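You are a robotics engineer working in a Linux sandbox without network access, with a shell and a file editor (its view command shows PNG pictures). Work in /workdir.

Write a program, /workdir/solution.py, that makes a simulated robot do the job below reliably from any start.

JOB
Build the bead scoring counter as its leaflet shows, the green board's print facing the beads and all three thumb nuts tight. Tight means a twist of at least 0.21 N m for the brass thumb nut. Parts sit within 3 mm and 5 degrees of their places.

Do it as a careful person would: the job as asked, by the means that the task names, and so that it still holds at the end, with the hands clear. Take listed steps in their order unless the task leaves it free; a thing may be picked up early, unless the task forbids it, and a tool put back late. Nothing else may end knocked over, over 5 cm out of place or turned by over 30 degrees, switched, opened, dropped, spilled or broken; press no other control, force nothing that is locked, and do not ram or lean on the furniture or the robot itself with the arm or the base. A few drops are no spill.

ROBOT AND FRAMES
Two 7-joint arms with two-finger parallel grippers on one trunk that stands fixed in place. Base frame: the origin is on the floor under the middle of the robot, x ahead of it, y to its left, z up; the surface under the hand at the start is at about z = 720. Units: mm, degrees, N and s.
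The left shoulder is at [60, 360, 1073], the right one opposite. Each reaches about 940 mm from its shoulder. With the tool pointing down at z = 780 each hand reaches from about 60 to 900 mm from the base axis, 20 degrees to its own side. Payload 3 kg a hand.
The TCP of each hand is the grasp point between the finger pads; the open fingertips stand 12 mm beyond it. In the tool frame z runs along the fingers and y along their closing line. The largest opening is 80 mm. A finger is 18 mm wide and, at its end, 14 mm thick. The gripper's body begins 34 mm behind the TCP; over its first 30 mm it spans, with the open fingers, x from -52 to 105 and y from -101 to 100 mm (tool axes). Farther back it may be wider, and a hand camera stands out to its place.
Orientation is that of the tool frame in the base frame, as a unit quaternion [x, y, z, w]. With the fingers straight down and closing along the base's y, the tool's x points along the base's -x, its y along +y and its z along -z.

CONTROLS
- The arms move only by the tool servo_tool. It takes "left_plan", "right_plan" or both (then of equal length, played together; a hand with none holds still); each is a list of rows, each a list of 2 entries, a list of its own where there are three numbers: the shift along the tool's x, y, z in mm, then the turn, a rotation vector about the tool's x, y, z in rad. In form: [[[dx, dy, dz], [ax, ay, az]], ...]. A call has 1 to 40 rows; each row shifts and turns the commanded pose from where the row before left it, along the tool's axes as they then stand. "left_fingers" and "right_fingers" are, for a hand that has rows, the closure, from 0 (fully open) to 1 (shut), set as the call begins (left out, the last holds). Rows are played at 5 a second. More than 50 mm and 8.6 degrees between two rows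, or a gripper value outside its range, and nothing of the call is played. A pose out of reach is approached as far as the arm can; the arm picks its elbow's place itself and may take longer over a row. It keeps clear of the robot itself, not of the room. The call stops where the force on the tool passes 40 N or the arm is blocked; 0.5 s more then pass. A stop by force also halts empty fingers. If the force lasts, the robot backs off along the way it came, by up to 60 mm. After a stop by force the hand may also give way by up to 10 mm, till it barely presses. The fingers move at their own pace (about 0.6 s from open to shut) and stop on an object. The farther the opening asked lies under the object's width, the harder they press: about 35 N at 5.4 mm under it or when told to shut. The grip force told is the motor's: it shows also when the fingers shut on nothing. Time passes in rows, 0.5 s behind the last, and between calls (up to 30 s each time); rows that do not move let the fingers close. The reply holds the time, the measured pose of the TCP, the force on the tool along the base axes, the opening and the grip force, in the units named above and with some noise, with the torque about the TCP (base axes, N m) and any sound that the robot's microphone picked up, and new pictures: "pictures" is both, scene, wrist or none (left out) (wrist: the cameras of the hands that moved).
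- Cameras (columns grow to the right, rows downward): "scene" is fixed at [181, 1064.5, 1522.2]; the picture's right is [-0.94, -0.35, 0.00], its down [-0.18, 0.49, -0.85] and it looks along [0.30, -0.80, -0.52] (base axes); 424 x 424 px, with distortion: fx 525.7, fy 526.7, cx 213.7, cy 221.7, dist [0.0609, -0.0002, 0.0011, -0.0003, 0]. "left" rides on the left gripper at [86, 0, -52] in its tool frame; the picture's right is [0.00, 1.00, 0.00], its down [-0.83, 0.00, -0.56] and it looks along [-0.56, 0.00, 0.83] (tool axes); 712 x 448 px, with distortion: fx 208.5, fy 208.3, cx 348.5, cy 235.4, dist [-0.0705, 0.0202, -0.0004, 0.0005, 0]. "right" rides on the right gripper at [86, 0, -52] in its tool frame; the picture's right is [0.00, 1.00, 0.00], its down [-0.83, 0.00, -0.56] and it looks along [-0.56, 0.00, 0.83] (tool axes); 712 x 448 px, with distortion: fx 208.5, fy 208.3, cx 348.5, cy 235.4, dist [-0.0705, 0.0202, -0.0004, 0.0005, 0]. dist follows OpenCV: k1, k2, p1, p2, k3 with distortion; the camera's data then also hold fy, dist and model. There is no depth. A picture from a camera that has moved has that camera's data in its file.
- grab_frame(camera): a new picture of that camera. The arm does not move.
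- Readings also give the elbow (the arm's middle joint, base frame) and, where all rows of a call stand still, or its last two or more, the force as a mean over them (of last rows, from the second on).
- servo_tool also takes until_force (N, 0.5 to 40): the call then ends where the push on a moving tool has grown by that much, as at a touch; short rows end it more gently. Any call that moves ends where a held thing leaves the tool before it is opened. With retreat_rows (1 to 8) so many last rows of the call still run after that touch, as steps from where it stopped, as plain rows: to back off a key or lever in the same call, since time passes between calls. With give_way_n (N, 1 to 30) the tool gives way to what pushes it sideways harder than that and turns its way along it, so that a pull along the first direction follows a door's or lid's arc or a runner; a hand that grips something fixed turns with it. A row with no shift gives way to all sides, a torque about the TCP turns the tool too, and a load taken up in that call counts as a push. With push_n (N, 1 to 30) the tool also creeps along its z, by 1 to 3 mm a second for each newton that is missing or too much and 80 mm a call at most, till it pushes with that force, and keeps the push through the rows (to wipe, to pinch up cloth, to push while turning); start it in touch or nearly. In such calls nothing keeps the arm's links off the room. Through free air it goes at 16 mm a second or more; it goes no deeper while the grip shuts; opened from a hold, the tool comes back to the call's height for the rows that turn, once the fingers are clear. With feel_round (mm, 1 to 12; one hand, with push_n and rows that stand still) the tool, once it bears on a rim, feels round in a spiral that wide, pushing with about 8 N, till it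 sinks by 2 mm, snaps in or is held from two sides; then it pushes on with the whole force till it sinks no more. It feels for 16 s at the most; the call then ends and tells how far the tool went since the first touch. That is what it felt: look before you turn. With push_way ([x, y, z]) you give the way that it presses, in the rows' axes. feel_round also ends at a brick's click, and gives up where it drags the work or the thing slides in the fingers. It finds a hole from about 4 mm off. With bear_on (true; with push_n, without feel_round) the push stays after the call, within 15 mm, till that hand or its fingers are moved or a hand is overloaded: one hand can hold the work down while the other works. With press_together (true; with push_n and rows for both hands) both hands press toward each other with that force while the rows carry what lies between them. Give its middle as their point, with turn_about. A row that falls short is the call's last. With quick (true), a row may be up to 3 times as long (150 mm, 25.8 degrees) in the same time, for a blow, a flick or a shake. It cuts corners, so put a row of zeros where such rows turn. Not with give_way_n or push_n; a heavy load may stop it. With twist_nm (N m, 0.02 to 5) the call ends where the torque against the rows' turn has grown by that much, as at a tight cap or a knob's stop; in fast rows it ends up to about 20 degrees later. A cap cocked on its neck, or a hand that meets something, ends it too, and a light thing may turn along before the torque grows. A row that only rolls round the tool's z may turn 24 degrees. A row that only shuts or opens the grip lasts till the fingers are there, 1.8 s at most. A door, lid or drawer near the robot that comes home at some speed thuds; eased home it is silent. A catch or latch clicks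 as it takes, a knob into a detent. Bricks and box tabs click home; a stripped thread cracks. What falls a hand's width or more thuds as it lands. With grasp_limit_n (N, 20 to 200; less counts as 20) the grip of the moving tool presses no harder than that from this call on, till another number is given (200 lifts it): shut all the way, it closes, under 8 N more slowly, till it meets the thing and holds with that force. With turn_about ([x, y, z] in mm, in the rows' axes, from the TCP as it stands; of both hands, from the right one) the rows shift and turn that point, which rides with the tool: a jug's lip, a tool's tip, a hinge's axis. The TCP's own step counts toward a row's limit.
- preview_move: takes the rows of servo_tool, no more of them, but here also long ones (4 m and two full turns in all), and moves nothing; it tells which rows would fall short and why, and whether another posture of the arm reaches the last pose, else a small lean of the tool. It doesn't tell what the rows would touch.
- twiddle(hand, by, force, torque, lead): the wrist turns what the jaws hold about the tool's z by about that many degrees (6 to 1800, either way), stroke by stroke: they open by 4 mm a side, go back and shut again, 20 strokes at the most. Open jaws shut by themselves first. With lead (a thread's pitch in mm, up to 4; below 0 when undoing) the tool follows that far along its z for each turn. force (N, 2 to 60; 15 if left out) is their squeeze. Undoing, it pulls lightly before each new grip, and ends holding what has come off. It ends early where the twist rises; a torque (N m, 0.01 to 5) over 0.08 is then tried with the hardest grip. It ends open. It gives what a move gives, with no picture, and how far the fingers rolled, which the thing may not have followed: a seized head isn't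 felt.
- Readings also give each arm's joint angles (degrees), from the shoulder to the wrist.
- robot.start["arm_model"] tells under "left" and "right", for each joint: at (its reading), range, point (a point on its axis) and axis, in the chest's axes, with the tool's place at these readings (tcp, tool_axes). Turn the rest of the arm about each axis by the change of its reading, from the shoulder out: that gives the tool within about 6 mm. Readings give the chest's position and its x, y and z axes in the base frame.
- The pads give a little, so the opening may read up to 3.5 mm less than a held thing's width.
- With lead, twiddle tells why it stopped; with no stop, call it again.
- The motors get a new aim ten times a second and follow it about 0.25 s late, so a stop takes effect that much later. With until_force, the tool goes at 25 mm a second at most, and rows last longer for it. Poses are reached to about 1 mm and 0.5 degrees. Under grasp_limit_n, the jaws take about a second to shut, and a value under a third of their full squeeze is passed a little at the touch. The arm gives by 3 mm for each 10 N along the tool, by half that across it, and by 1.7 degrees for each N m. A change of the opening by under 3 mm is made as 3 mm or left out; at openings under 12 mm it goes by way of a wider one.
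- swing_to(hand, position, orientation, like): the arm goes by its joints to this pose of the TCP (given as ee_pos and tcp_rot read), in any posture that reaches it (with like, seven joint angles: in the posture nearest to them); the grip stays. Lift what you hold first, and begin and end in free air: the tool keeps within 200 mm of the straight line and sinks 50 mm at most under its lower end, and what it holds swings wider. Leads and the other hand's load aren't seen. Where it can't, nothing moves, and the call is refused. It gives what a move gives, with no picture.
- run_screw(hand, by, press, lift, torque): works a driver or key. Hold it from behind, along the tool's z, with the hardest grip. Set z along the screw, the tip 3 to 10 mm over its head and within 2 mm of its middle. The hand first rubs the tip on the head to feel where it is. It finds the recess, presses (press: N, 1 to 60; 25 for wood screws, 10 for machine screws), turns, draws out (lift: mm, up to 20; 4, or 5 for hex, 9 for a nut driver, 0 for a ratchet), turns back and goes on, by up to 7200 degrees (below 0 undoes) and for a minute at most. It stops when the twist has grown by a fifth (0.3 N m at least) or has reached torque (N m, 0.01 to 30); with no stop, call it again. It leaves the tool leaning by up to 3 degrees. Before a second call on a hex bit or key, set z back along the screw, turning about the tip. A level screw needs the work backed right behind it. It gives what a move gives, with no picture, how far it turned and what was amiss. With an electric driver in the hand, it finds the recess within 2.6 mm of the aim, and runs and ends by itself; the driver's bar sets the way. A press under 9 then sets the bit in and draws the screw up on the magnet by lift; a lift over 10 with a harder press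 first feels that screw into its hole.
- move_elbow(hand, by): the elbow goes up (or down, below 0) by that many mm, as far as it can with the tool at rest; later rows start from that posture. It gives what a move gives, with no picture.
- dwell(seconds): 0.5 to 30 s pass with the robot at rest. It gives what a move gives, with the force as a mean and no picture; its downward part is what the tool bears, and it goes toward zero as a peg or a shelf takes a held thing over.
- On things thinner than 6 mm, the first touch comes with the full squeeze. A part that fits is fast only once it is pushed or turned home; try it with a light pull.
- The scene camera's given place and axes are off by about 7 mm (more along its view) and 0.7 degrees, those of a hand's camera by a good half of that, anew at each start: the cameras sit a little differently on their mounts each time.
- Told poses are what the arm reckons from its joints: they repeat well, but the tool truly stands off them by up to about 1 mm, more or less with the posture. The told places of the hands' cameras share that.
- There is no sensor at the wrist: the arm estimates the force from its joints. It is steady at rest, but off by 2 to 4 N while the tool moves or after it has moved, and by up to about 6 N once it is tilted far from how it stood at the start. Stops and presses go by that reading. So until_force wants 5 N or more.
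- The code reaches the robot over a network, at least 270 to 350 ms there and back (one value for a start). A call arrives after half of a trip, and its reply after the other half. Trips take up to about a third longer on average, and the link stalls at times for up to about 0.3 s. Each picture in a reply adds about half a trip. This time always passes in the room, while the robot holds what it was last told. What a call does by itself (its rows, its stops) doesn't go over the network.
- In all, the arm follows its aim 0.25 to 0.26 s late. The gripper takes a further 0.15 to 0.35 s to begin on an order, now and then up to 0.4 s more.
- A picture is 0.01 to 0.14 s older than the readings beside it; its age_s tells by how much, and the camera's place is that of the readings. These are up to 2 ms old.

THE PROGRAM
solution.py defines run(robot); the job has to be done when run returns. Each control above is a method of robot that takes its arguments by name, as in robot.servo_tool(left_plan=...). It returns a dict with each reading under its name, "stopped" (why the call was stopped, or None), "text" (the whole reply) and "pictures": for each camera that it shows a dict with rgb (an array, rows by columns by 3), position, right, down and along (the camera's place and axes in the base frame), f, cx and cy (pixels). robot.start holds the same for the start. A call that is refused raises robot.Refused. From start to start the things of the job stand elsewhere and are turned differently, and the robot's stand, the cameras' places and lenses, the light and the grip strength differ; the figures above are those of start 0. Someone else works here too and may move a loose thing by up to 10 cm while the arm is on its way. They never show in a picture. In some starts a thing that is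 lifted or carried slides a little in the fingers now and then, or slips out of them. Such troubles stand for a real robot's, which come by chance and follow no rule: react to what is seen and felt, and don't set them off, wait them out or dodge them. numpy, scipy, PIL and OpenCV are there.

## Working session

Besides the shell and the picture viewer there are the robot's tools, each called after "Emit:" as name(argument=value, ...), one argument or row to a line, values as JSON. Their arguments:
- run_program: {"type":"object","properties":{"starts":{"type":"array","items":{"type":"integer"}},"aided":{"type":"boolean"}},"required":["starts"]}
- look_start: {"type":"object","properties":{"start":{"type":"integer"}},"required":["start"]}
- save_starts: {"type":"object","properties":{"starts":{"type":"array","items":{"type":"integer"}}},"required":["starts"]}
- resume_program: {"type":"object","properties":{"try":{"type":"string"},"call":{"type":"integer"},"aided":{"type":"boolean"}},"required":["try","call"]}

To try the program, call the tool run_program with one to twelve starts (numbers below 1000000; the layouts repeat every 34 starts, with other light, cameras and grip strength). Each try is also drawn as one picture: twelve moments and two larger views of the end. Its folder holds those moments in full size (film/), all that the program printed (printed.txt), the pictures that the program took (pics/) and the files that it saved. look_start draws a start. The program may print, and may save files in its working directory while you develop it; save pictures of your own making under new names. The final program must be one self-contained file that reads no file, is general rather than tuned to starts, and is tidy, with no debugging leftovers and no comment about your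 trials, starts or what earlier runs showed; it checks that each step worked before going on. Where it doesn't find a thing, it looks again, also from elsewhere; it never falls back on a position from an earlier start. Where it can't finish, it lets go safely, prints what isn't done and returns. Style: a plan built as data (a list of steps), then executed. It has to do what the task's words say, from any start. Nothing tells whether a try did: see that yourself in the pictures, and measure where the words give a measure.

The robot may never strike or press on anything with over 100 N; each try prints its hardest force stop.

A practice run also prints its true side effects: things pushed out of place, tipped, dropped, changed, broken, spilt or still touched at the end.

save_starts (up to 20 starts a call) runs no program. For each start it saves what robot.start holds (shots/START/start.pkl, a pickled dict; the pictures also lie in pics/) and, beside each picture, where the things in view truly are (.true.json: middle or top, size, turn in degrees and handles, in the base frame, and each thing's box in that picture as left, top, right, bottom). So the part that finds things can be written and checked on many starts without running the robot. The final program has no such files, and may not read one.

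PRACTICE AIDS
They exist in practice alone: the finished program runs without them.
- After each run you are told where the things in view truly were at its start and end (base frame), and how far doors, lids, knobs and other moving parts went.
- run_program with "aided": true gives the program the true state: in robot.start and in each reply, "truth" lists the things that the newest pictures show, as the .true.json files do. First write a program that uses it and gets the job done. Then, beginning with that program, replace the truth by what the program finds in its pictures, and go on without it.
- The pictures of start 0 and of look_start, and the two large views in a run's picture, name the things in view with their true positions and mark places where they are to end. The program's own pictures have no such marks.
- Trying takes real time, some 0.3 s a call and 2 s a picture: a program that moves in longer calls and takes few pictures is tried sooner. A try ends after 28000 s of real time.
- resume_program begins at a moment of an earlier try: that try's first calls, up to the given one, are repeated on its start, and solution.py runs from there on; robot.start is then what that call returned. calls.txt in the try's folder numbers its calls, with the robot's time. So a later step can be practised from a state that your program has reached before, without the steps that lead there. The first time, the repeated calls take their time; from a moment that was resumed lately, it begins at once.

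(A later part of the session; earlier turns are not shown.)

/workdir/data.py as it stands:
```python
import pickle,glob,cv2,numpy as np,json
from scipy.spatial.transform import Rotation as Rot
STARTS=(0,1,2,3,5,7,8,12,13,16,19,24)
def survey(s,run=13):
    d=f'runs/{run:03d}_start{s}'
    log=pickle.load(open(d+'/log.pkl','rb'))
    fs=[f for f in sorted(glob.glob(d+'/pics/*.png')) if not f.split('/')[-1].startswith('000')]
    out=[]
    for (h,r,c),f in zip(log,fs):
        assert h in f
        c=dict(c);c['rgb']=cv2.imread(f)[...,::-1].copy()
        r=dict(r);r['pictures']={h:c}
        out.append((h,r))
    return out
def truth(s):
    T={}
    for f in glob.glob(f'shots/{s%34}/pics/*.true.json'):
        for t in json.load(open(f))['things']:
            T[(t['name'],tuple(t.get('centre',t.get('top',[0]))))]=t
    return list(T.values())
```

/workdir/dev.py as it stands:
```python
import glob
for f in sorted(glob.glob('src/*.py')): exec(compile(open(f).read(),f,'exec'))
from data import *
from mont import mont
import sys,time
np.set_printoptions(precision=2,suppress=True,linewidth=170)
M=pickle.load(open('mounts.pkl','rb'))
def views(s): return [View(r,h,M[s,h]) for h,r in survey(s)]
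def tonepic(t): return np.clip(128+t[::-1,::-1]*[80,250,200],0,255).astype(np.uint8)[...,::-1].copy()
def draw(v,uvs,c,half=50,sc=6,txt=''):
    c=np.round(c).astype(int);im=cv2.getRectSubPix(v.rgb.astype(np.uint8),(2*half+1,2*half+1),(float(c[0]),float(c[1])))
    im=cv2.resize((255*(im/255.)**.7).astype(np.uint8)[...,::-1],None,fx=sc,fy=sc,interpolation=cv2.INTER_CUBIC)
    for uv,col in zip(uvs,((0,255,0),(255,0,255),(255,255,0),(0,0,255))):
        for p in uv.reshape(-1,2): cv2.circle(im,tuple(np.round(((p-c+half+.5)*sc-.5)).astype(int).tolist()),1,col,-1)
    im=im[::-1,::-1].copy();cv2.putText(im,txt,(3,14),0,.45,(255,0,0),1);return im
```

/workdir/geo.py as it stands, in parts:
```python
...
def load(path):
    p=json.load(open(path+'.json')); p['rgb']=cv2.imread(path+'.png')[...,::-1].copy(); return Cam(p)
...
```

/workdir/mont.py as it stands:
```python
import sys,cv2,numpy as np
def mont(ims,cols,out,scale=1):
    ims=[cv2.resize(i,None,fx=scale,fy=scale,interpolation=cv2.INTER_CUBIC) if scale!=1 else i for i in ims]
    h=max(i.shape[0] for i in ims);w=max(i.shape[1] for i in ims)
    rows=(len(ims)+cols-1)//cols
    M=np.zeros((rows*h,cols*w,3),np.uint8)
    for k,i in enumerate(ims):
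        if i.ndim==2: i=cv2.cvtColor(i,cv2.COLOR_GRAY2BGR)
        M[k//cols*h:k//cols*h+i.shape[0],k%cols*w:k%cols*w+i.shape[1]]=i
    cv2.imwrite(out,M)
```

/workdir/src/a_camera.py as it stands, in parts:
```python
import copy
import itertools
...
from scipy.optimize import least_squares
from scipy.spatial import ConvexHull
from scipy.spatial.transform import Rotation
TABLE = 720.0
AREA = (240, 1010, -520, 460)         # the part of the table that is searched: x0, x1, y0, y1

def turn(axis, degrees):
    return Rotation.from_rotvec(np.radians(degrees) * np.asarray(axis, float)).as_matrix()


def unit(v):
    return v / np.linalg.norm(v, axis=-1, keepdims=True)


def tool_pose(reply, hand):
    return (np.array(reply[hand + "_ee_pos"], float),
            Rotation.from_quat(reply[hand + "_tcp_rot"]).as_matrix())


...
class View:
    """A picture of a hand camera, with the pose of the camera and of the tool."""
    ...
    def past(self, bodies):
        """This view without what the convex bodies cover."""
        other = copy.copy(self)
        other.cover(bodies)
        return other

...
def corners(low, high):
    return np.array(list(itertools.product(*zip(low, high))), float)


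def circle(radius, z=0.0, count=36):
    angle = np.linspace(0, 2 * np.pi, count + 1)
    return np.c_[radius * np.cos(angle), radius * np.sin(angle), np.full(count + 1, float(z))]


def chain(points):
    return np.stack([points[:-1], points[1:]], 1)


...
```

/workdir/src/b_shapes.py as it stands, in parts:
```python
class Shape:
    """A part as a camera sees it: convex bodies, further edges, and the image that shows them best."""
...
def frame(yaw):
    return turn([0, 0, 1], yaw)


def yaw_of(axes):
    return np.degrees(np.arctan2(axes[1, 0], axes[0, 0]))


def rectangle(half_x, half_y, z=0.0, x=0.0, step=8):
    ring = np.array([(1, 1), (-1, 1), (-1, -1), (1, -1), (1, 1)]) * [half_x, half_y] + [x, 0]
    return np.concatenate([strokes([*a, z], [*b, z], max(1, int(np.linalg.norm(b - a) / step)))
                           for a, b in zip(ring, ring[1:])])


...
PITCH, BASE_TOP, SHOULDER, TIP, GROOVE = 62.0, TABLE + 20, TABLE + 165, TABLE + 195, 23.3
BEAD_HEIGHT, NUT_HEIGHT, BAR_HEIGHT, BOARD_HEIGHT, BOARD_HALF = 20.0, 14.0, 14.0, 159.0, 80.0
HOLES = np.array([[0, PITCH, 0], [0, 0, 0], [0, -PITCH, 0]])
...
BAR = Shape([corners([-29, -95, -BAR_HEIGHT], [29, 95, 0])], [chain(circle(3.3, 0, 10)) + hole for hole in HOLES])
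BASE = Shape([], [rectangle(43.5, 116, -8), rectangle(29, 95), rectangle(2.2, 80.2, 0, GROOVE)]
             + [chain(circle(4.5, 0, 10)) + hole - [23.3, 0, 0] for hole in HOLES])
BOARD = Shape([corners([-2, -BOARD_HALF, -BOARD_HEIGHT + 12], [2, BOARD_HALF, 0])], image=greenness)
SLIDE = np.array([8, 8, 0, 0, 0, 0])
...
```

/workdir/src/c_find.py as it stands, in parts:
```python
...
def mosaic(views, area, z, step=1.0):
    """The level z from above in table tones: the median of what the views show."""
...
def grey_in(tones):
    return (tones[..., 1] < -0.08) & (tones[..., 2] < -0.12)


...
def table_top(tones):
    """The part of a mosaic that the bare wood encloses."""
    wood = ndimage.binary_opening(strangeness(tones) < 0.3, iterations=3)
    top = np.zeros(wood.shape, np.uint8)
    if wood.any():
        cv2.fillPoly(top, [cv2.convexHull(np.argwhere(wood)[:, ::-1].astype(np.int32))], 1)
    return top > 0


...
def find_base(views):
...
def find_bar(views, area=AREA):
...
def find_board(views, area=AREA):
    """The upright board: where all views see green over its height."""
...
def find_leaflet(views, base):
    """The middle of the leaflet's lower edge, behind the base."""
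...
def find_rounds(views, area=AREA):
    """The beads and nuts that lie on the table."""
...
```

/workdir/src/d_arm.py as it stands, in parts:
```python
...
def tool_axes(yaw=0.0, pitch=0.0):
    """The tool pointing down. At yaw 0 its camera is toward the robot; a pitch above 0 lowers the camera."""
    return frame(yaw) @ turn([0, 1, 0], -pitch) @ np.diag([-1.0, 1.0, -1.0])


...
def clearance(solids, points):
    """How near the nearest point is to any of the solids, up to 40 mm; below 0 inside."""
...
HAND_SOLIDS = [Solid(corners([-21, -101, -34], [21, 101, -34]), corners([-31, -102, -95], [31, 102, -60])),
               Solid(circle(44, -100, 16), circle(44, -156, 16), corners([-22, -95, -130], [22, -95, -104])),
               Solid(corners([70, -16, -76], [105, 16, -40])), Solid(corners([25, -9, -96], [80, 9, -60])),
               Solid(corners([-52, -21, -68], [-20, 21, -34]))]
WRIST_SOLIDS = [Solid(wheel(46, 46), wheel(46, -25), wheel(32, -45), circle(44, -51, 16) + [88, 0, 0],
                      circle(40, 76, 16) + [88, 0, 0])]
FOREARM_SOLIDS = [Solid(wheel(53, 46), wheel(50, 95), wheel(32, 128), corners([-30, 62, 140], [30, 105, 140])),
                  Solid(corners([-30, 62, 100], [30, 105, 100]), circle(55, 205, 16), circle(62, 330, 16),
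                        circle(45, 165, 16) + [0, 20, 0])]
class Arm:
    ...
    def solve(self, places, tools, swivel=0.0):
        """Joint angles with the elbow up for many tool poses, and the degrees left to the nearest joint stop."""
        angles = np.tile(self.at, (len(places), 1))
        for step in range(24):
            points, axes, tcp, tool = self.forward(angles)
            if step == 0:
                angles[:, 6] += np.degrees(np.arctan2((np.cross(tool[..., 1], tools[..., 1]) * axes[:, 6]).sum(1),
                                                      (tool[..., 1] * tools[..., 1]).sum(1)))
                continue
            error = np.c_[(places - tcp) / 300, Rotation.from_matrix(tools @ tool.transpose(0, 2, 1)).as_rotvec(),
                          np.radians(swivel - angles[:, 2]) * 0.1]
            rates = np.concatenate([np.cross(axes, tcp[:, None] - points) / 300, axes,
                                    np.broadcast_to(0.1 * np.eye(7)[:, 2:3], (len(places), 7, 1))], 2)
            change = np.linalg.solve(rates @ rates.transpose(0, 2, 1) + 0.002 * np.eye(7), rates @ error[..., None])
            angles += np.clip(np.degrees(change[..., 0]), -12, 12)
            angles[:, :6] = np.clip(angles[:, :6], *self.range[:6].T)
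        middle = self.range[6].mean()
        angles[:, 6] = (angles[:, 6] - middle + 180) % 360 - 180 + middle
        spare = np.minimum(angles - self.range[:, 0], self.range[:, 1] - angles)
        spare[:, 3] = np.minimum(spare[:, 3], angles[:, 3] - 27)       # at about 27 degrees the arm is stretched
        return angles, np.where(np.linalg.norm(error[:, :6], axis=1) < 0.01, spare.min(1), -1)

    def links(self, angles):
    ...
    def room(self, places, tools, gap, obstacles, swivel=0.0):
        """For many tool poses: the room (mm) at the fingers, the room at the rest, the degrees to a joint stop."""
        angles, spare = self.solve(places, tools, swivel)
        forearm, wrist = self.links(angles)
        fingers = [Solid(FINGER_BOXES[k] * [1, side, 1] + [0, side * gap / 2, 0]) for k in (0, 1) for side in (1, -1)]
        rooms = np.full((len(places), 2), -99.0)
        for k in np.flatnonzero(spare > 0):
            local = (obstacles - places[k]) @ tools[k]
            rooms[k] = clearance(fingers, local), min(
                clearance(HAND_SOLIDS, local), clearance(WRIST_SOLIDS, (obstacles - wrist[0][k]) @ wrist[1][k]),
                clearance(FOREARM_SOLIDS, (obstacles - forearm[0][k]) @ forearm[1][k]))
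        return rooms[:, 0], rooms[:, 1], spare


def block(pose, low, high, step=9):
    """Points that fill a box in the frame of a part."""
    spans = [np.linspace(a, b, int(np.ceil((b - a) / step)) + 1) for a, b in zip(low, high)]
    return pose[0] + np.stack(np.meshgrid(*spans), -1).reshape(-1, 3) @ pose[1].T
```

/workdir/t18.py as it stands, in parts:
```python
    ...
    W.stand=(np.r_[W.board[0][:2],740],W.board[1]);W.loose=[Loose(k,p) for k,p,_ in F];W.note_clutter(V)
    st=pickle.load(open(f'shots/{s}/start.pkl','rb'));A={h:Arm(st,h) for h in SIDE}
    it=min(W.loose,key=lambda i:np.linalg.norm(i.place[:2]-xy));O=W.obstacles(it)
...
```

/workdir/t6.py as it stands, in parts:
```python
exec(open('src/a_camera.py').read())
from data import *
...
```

View /workdir/v/a.png

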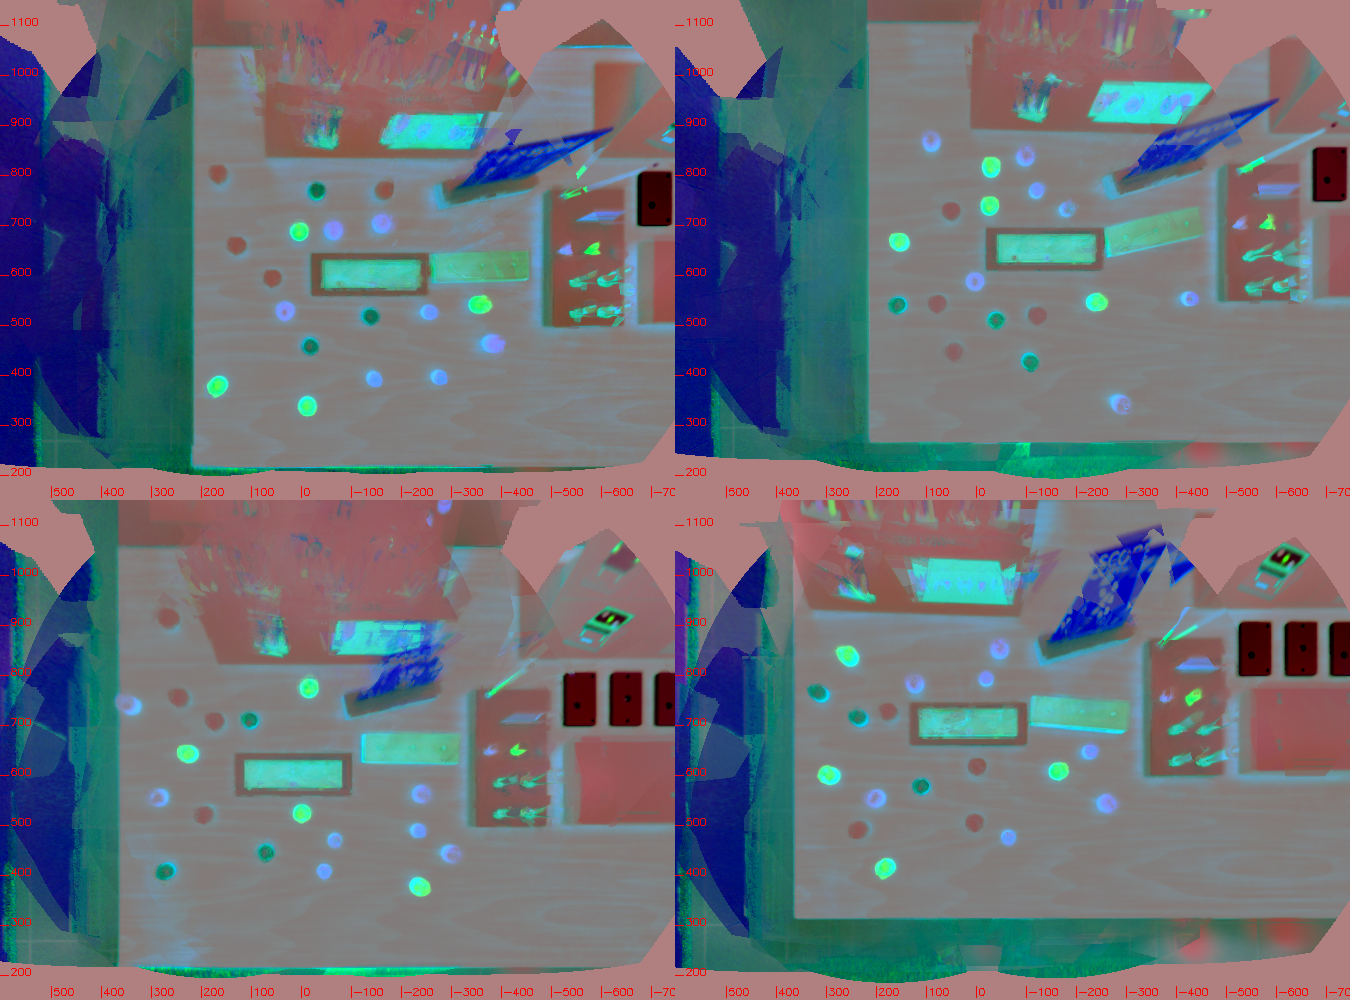

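```bash
cd /workdir && python - <<'E'
s=open('src/a_camera.py').read().replace("AREA = (240, 1010, -520, 460) ","AREA = (220, 1010, -600, 460) ")
open('src/a_camera.py','w').write(s)
s=open('src/b_shapes.py').read()
s=s.replace('''BASE = Shape([], [rectangle(43.5, 116, -8), rectangle(29, 95), rectangle(2.2, 80.2, 0, GROOVE)]
             + [chain(circle(4.5, 0, 10)) + hole - [23.3, 0, 0] for hole in HOLES])
''','''JIG = Shape([], [rectangle(43.5, 116, -8)])
FRAME = Shape([], [rectangle(29, 95), rectangle(2.2, 80.2, 0, GROOVE)]
              + [chain(circle(4.5, 0, 10)) + hole - [GROOVE, 0, 0] for hole in HOLES])
BASE = Shape([], JIG.lines + FRAME.lines)
TIPS = Shape([np.r_[circle(2.5, TIP - BASE_TOP), circle(2.5, SHOULDER - BASE_TOP)] + hole for hole in HOLES])
''')
open('src/b_shapes.py','w').write(s)
s=open('src/d_arm.py').read()
s=s.replace('''        spare[:, 3] = np.minimum(spare[:, 3], angles[:, 3] - 27)       # at about 27 degrees the arm is stretched
''','''        spare[:, 3] = np.minimum(spare[:, 3], angles[:, 3] - 27)       # at about 27 degrees the arm is stretched
        spare[:, 6] -= 10
''')
s=s.replace('''        """For many tool poses: the room (mm) at the fingers, the room at the rest, the degrees to a joint stop."""''','''        """For many tool poses: about how far (mm) each may be missed without a touch or a joint's stop."""''')
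a=s.index("        rooms = np.full((len(places), 2), -99.0)");b=s.index("def block(")
s=s[:a]+'''        lowest = np.min([(tools[:, 2] @ solid.points.T).min(1) for solid in HAND_SOLIDS], 0) + places[:, 2]
        rooms = np.where(spare > 0, np.minimum(2 * spare, 2 * (lowest - TABLE)), -99.0)
        for k in np.flatnonzero(rooms > 0):
            local = (obstacles - places[k]) @ tools[k]
            rooms[k] = min(rooms[k], 2 * clearance(fingers, local) + 4, clearance(HAND_SOLIDS, local),
                           clearance(WRIST_SOLIDS, (obstacles - wrist[0][k]) @ wrist[1][k]),
                           clearance(FOREARM_SOLIDS, (obstacles - forearm[0][k]) @ forearm[1][k]))
        return rooms


'''+s[b:]
open('src/d_arm.py','w').write(s)
E
cat > src/e_world.py <<'E'


@dataclass(eq=False)
class Loose:
    """A bead or a nut on the table."""
    kind: str
    place: np.ndarray


def inside(pose, points, half_x, half_y, x=0.0):
    local = (points - pose[0]) @ pose[1]
    return box(local[..., 0] - x, local[..., 1], half_x, half_y)


def level(place, z):
    return np.r_[place[:2], z]


class World:
    """What is known of the table. Poses are (place, axes)."""

    def __init__(self):
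        self.base = self.bar = self.board = self.stand = self.leaflet = None
        self.loose, self.clutter, self.bare = [], np.zeros((0, 3)), np.zeros((0, 3))
        self.stacks = [0, 0, 0]
        self.board_in = self.bar_on = self.frame_out = False

    def changed(self, **state):
        """The same table in another state, to plan ahead."""
        other = copy.copy(self)
        vars(other).update(state)
        return other

    def rod(self, index, z):
        return level(self.base[0] + self.base[1] @ HOLES[index], z)

    def seated_board(self):
        return self.base[0] + self.base[1] @ [GROOVE, 0, SHOULDER + 0.5 - BASE_TOP], self.base[1]

    def seated_bar(self):
        return self.rod(1, SHOULDER + BAR_HEIGHT), self.base[1]

    def leaning_leaflet(self):
        return self.leaflet[0], self.leaflet[1] @ turn([0, 1, 0], 32)

    def screens(self):
        """Tall things that hide the table behind them."""
        boxes = [(self.seated_board() if self.board_in else self.board, [-3, -82, -160], [3, 82, 3]),
                 (self.bar_on and self.seated_bar(), [-30, -96, -15], [30, 96, 15]),
                 (self.leaflet and self.leaning_leaflet(), [0, -212, 0], [1, 212, 315])]
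        return ([pose[0] + corners(low, high) @ pose[1].T for pose, low, high in boxes if pose]
                + [self.rod(k, BASE_TOP) + np.r_[circle(19), circle(19, BEAD_HEIGHT * count)]
                   for k, count in enumerate(self.stacks) if count and not self.frame_out])

    def taken(self, points, margin):
        """Which points lie on the jig, the bar, the board's stand or the leaflet."""
        zones = [(self.base, 43.5, 116, 0), (None if self.bar_on else self.bar, 29, 95, 0), (self.stand, 22, 92, 0),
                 (self.leaflet, 150, 210, 150)]
        return np.any([inside(pose, points, x + margin, y + margin, middle)
                       for pose, x, y, middle in zones if pose], 0)

    def note_clutter(self, views):
        """Whatever else is large on the table is kept clear of, up to the height of the board."""
        tones, grid = mosaic(views, AREA, TABLE + 15, 4.0)
        top = table_top(tones)
        solid = ndimage.binary_closing(grey_in(tones) & top & ~self.taken(grid, 12), np.ones((9, 9)))
        solid = ndimage.binary_opening(solid, np.ones((15, 15)))
        core = ndimage.binary_erosion(solid, iterations=4)
        rim, wall = (grid[mask & ~ndimage.binary_erosion(mask)][::2] for mask in (solid, core))
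        self.clutter = np.concatenate([rim] + [wall + [0, 0, z] for z in range(15, 160, 20)])
        self.bare = grid[::5, ::5][ndimage.binary_erosion(top & ~solid, iterations=15)[::5, ::5]]

    def obstacles(self, *but):
        """Points on everything that the arms must keep clear of, but for some parts or rods."""
        parts = [self.clutter, block(self.base, [-43.5, -116, -8], [43.5, 116, -8])]
        if not self.frame_out:
            parts.append(block(self.base, [-29, -95, 0], [29, 95, 0]))
            for k, count in enumerate(self.stacks):
                parts += [self.rod(k, z) + circle(4 if z < SHOULDER else 2.5, 0, 4)
                          for z in np.arange(TIP, BASE_TOP, -10) if k not in but]
                parts += [self.rod(k, BASE_TOP + 10 * n) + circle(18, 0, 12) for n in range(1, 2 * count + 1)]
        parts += [item.place + circle(15 if item.kind == "nut" else 18, z, 16)
                  for item in self.loose if item not in but for z in (0, -8 if item.kind == "nut" else 8)]
        board = self.seated_board() if self.board_in else self.board
        if board and "board" not in but:
            parts.append(block(board, [0, -80, -150], [0, 80, 0]))
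        if self.stand:
            parts.append(block(self.stand, [-22, -92, 0], [22, 92, 0]))
        bar = self.seated_bar() if self.bar_on else self.bar
        if bar and "bar" not in but:
            parts.append(block(bar, [-29, -95, -BAR_HEIGHT], [29, 95, 0], 14))
        if self.leaflet:
            parts.append(block(self.leaning_leaflet(), [-3, -214, 0], [-3, 214, 315], 12))
        return np.concatenate(parts)
E
cat > t8.py <<'E'
from dev import *
R={};ims=[]
for s in STARTS:
    V=views(s);t=time.time();W=World()
    W.base=find_base(V);W.board=find_board(V);V2=[v.past(W.screens()) for v in V]
    W.stand=(level(W.board[0],740),W.board[1])
    W.bar=find_bar(V2);W.leaflet=find_leaflet(V2,W.base);V2=[v.past(W.screens()) for v in V];W.note_clutter(V2)
    F=find_rounds(V2);t2=time.time()-t
    T=truth(s);E=[];rest=[]
    for k,p,sh in F:
        m=[t for t in T if np.linalg.norm(np.array(t['centre'])-p)<12 and t['name'].startswith(k)]
        if m: E.append([*(p-m[0]['centre'])[:2],sh])
        else: rest.append((k,p[:2].round().tolist(),round(sh,2)))
    E=np.array(E);print(s,len(E),E.std(0),E[:,2].min().round(2),len(rest),[r for r in rest if r[0]!='nut' or r[2]<.6],W.bar is None,W.leaflet is None,round(t2))
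    W.loose=[Loose(k,p) for k,p,_ in F];R[s]=W.__dict__
    im=np.zeros((800,1100,3),np.uint8)
    for p in W.bare: cv2.circle(im,(int(470-p[1]),int(1020-p[0])),3,(0,120,0),-1)
    for p in W.obstacles(): cv2.circle(im,(int(470-p[1]),int(1020-p[0])),2,(255,int(min(255,(p[2]-720)*1.5)),100),-1)
    ims.append(im)
pickle.dump(R,open('found.pkl','wb'));mont(ims,4,'v/a.png',.36)
E
python t8.py
```

```text
0 15 [0.72 0.38 0.09] 0.63 2 [] False False 10
1 15 [0.44 0.81 0.08] 0.65 3 [] False False 9
2 15 [0.38 0.5  0.07] 0.66 3 [] False False 9
3 15 [0.49 0.37 0.06] 0.76 3 [] False False 9
5 15 [0.5  0.52 0.09] 0.62 3 [] False False 8
7 15 [0.36 0.48 0.05] 0.74 3 [] False False 10
8 15 [0.39 0.6  0.09] 0.65 3 [] False False 9
12 15 [0.33 0.39 0.07] 0.71 3 [] False False 9
13 15 [0.28 0.61 0.08] 0.66 3 [] False False 9
16 15 [0.41 0.57 0.08] 0.63 3 [] False False 9
19 15 [0.4  0.37 0.07] 0.72 3 [] False False 9
24 15 [0.46 0.58 0.05] 0.77 3 [] False False 10
```

View /workdir/v/a.png

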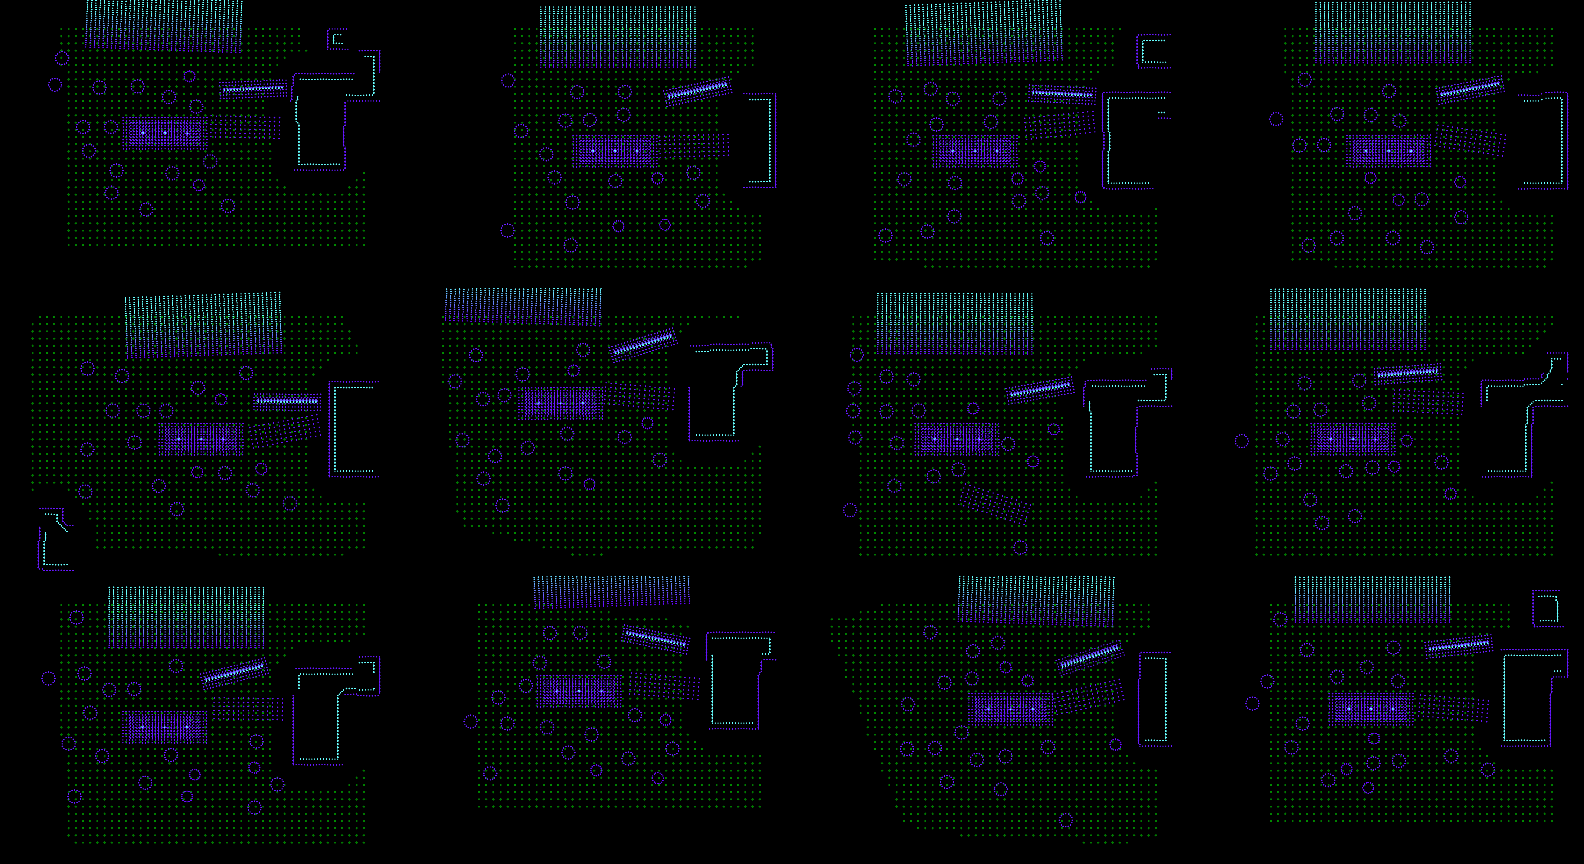

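```bash
cd /workdir && python - <<'E'
s=open('src/c_find.py').read()
s=s.replace('''    top = np.zeros(wood.shape, np.uint8)
    if wood.any():
        cv2.fillPoly(top, [cv2.convexHull(np.argwhere(wood)[:, ::-1].astype(np.int32))], 1)
''','''    labels, top = ndimage.label(wood)[0], np.zeros(wood.shape, np.uint8)
    if wood.any():
        largest = labels == np.bincount(labels[wood]).argmax()
        cv2.fillPoly(top, [cv2.convexHull(np.argwhere(largest)[:, ::-1].astype(np.int32))], 1)
''')
open('src/c_find.py','w').write(s)
E
cat > src/f_hand.py <<'E'


TRAVEL = TABLE + 265        # at this height of the TCP a hand clears everything on the table
STILL = [[0, 0, 0], [0, 0, 0]]
UP = np.array([0.0, 0.0, 1.0])


class Trouble(Exception):
    """A step did not go as it should."""


def degrees_between(axes, other):
    return np.degrees(Rotation.from_matrix(axes.T @ other).magnitude())


def lean_and_yaw(tool):
    """A tool's orientation as a yaw followed by a lean (a rotation vector in degrees)."""
    axis = np.cross(UP, -tool[:, 2])
    lean = unit(axis + 1e-12) * np.degrees(np.arctan2(np.linalg.norm(axis), -tool[2, 2]))
    return lean, yaw_of(-turn(lean, -1) @ tool)


class Hand:
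    """One arm with its gripper and its camera."""

    def __init__(self, robot, name):
        self.robot, self.name, self.arm = robot, name, Arm(robot.start, name)
        self.reply, self.mount = robot.start, np.zeros(6)
        self.aim = self.pose
        self.holding = False

    @property
    def pose(self):
        return tool_pose(self.reply, self.name)

    @property
    def gap(self):
        return self.reading("finger_gap")

    def reading(self, name):
        return self.reply[f"{self.name}_{name}"]

    def play(self, rows, opening=None, look=False, **options):
        """Plays rows. Tells whether a touch or a twist that the options ask for has ended them."""
        if opening is not None:
            options[self.name + "_fingers"] = 1 - opening / 80
        for first in range(0, len(rows), 40):
            options[self.name + "_plan"] = rows[first:first + 40]
            self.reply = self.robot.servo_tool(pictures="wrist" if look and first + 40 >= len(rows) else "none",
                                               **options)
            if self.reply["stopped"]:
                break
        (place, tool), (aim, aim_tool) = self.pose, self.aim
        short = np.linalg.norm(place - aim) > 4 or degrees_between(tool, aim_tool) > 3
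        pull = 1 if self.reply["stopped"] or short else 0.15
        self.aim = (aim + pull * (place - aim),
                    Rotation.from_rotvec(pull * Rotation.from_matrix(tool @ aim_tool.T).as_rotvec()).as_matrix()
                    @ aim_tool)
        if self.holding and self.gap < 2:
            self.holding = False
            raise Trouble("it slipped out of the fingers")
        stop = self.reply["stopped"] or ""
        if "as much as was asked" in stop or ("twist_nm" in options and "torque" in stop):
            return True
        if stop or (short and "until_force" not in options):
            raise Trouble(stop or "the arm fell short")
        return False

    def move(self, *poses, step=30, angle=8.4, rest=0, **options):
        """Goes through the poses in rows of at most step (mm) and angle (degrees), then rests for some rows."""
        rows = []
        for place, tool in poses:
            start, axes = self.aim
            spin = Rotation.from_matrix(axes.T @ tool).as_rotvec()
            count = int(np.ceil(max(np.linalg.norm(place - start) / step, np.degrees(np.linalg.norm(spin)) / angle, 1)))
            for _ in range(count):
                rows.append([((place - start) @ axes / count).tolist(), (spin / count).tolist()])
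                axes = axes @ Rotation.from_rotvec(spin / count).as_matrix()
            self.aim = np.array(place, float), tool
        return self.play(rows + [STILL] * rest, **options)

    def view(self, *poses, **options):
        """Goes through the poses and takes a picture at the last."""
        self.move(*poses, rest=2, look=True, **options)
        return View(self.reply, self.name, self.mount)

    def route(self, place, tool, height=TRAVEL):
        """Poses that lead up, over and down to a pose, turning the way round that the wrist allows."""
        start, axes = self.aim
        height = max(height, place[2])
        ends = level(start, max(start[2], height)), level(place, height)
        (lean, yaw), (new_lean, new_yaw) = lean_and_yaw(axes), lean_and_yaw(tool)
        bearing = [np.degrees(np.arctan2(*(end - self.arm.points[0])[1::-1])) for end in ends]
        roll = self.arm.solve(ends[1][None], tool[None])[0][0, 6] - self.reading("joint angles")[6]
        expected = bearing[1] - bearing[0] + self.arm.side * roll
        swing = (new_yaw - yaw - expected + 180) % 360 - 180 + expected
        count = np.ceil(max(np.linalg.norm(ends[1] - ends[0]) / 45, np.hypot(swing, np.linalg.norm(new_lean - lean)) / 8, 1))
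        over = [(ends[0] + k * (ends[1] - ends[0]), turn(lean + k * (new_lean - lean), 1) @ tool_axes(yaw + k * swing))
                for k in np.linspace(0, 1, int(count) + 1)]
        return over + [(place, tool)] * bool(place[2] < height)

    def rise(self, z=TRAVEL):
        """The pose straight above the hand."""
        return level(self.aim[0], max(z, self.aim[0][2])), self.aim[1]

    def lift_elbow(self):
        """Takes up the posture that the plans reckon with, the tool staying where it is."""
        place, tool = self.aim
        angles = self.arm.solve(place[None], tool[None])[0][0]
        if abs(self.reading("joint angles")[2]) > 3:
            try:
                self.reply = self.robot.swing_to(hand=self.name, position=place.tolist(), like=angles.tolist(),
                                                 orientation=Rotation.from_matrix(tool).as_quat().tolist())
            except self.robot.Refused:
                self.reply = self.robot.move_elbow(hand=self.name, by=100)
            self.aim = self.pose

    def grip(self, least, most):
        """Shuts the fingers, and lets go again if what they hold is not as wide as it should be."""
        before = self.gap
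        self.move(rest=2, opening=0)
        self.holding = least < self.gap < most
        if not self.holding:
            width = self.gap
            self.move(rest=1, opening=before)
            raise Trouble(f"the fingers shut to {width:.1f} mm")

    def release(self, opening):
        self.holding = False
        self.move(rest=2, opening=opening)

    def park(self):
        place = np.array([430, 430 * self.arm.side, TABLE + 300])
        if np.linalg.norm(self.aim[0] - place) > 20:
            self.move(*self.route(place, tool_axes(), TRAVEL), step=48)
E
cat > src/g_plan.py <<'E'


AMPLE, ENOUGH, LEAST = 20.0, 8.0, 3.0        # room round the arm, in mm
PITCHES = (0, -10, 10, -20, -30, 20, -40, -50)
YAWS = np.arange(0, 360, 10)
FACING = np.array([0, 180, 10, -10, 170, 190, 20, -20, 160, 200, 30, -30, 150, 210, 40, -40, 140, 220])


@dataclass
class Carry:
    """A way to move a part: the hand, its poses at both ends, and the least room at either."""
    hand: object = None
    pick: tuple = None
    put: tuple = None
    room: float = -99.0
    worth: float = -99.0


def opening_for(kind):
    return 44 if kind == "nut" else 50


def grasp_height(pitch):
    """The height of the TCP over the table at which the fingertips just clear it."""
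    return 2 + 12 * np.cos(np.radians(pitch)) + 9 * abs(np.sin(np.radians(pitch)))


def roomiest(hand, places, tools, gap, obstacles, costs=0.0):
    """Of some poses, the one with the most room less its cost: that pose and its room."""
    places = np.broadcast_to(places, (len(tools), 3))
    rooms = np.minimum(hand.arm.room(places, np.array(tools), gap, obstacles), AMPLE)
    best = np.argmax(rooms - costs)
    return (places[best].copy(), tools[best]), rooms[best]


def at_rod(world, index, kind):
    """The poses in which a hand leaves a bead or a nut on a rod."""
    obstacles = world.obstacles(index)

    @functools.cache
    def put(hand, pitch):
        if kind == "nut" and pitch:
            return None, -99.0
        if kind == "nut":
            return roomiest(hand, world.rod(index, TIP + 10), [tool_axes(yaw) for yaw in FACING], 40, obstacles,
                            0.2 * np.arange(len(FACING)))
        return roomiest(hand, world.rod(index, SHOULDER - 11 + grasp_height(pitch)),
                        [tool_axes(yaw, pitch) for yaw in FACING], 44, obstacles, 0.2 * np.arange(len(FACING)))
    return put


def at_spot(world, item, spot):
    """The poses in which a hand sets a bead or a nut down on the table."""
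    obstacles = world.obstacles(item)

    def put(hand, pitch):
        return roomiest(hand, level(spot, TABLE + grasp_height(pitch)), [tool_axes(yaw, pitch) for yaw in YAWS],
                        opening_for(item.kind), obstacles, 0.01 * np.abs((YAWS + 180) % 360 - 180))
    return put


def plan_carry(world, item, put, hands):
    """The best way to take a bead or a nut to where put says, with the tool leaning alike at both ends."""
    best, obstacles = Carry(), world.obstacles(item)
    for pitch in PITCHES:
        for rank, hand in enumerate(hands):
            cost = 0.1 * abs(pitch) + rank
            end, end_room = put(hand, pitch) if AMPLE - cost > best.worth else (None, -99.0)
            if end_room - cost > best.worth:
                swing = np.abs((YAWS - lean_and_yaw(end[1])[1] + 180) % 360 - 180)
                start, room = roomiest(hand, level(item.place, TABLE + grasp_height(pitch)),
                                       [tool_axes(yaw, pitch) for yaw in YAWS], opening_for(item.kind), obstacles,
                                       0.01 * swing)
                if min(room, end_room) - cost > best.worth:
                    best = Carry(hand, start, end, min(room, end_room), min(room, end_room) - cost)
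    return best


def free_spot(world, item, side=0):
    """An open place on the table in front of the jig, near its middle; with side, toward that hand."""
    spots = world.bare[(world.bare[:, 0] < world.base[0][0] - 100) & (world.bare[:, 0] > 380)]
    apart = KDTree(world.obstacles(item)[:, :2]).query(spots[:, :2])[0]
    return spots[np.argmax(np.minimum(apart, 55) - 0.08 * np.linalg.norm(spots[:, :2] - [480, 100 * side], axis=1))]
E
sed -i 's/^import copy$/import copy\nimport functools/; s/import ConvexHull$/import ConvexHull, KDTree/' src/a_camera.py
python t8.py | tail -3; cat > t19.py <<'E'
from dev import *
R=pickle.load(open('found.pkl','rb'))
class Rb: pass
for s in STARTS:
    W=World();W.__dict__.update(R[s]);rb=Rb();rb.start=pickle.load(open(f'shots/{s}/start.pkl','rb'));H=[Hand(rb,h) for h in SIDE];t=time.time()
    Wb=W.changed(stacks=[4,4,4]);Wn=W.changed(stacks=[5,5,5],board_in=True,bar_on=True);o=[]
    for it in W.loose:
        w=Wn if it.kind=='nut' else Wb
        c=plan_carry(w,it,at_rod(w,{'white':0,'yellow':1,'red':2}.get(it.kind,1),it.kind),H)
        if c.room<ENOUGH:
            c2=plan_carry(W,it,at_spot(W,it,free_spot(W,it)),H)
            W3=W.changed(frame_out=True);c3=[plan_carry(W3,it,at_spot(W3,it,free_spot(W,it,h.arm.side)),[h]).room.__round__() for h in H]
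            o.append(f'{it.kind}{it.place[:2].round().astype(int)} {c.room:.0f}/{c2.room:.0f}/{c3}')
    print(s,round(time.time()-t),free_spot(W,None)[:2],*o)
E
python t19.py
```

```text
16 15 [0.41 0.57 0.08] 0.63 3 [] False False 10
19 15 [0.4  0.37 0.07] 0.72 3 [] False False 9
24 15 [0.46 0.58 0.05] 0.77 3 [] False False 10
0 9 [460. -20.] nut[808 -57] -99/0/[3, 20] white[751   0] 4/10/[20, 20] yellow[723 -75] 8/8/[20, 20]
1 5 [460.  60.]
2 5 [460. -40.]
3 5 [500.  40.] nut[526 -37] 2/20/[20, 20]
5 6 [400.  60.] nut[ 711 -143] -24/15/[16, 20]
7 7 [440.  40.] yellow[848 -50] -3/-3/[-99, 5] nut[791 -23] -99/-3/[16, 20]
8 7 [400.  60.] nut[685 -33] -18/20/[20, 20]
12 8 [440. -60.] nut[ 524 -103] 7/20/[20, 20] black[700 -33] 3/3/[20, 20]
13 7 [ 480. -140.] red[770 -19] 3/3/[14, 15]
16 9 [460.  20.] white[ 782 -108] 4/5/[6, 20] yellow[862 -42] -3/-3/[-99, 18] white[861  43] 1/1/[7, -99]
19 9 [400. -20.] yellow[ 834 -102] 2/2/[-99, 17] nut[ 729 -184] -21/18/[7, 20] nut[ 766 -124] -24/16/[13, 20]
24 7 [540.  80.] red[ 821 -101] 3/3/[-99, 20]
```

```bash
cd /workdir && python - <<'E'
from dev import *
for s in range(34):
    T=truth(s);b=[t for t in T if 'board' in t['name']][0];c=np.array(b['centre']);A=frame(b['yaw']+90)
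    B=[t for t in T if 'bead' in t['name']]
    o=[(t['name'][:3],t['centre'][:2],l[:2].round().tolist()) for t in B for l in [(np.array(t['centre'])-c)@A] if l[0]>-20 and abs(l[1])<150]
    far=[(t['name'][:3],t['centre'][:2],round(d)) for t in B for d in [min(np.hypot(t['centre'][0]-60,t['centre'][1]-k) for k in(360,-360))] if d>850]
    if o or far: print(s,len(B),c[:2],o,'far',far)
E
```

```text
5 15 [ 707. -327.] [('red', [785.0, -215.0], [76.0, 113.0])] far []
12 15 [ 784. -140.] [('bla', [762.0, -5.0], [-15.0, 136.0])] far []
13 15 [ 750. -179.] [] far [('whi', [905.0, 257.0], 851)]
14 15 [ 730. -120.] [('whi', [734.0, 10.0], [27.0, 127.0])] far []
16 15 [ 846. -251.] [] far [('whi', [861.0, 43.0], 861), ('yel', [863.0, -42.0], 864)]
24 15 [ 826. -281.] [] far [('yel', [899.0, 213.0], 852)]
27 15 [ 837. -167.] [] far [('bla', [837.0, -1.0], 856)]
32 15 [ 755. -283.] [('red', [753.0, -149.0], [-14.0, 133.0])] far []
33 15 [ 774. -167.] [('yel', [796.0, -23.0], [12.0, 145.0])] far []
```

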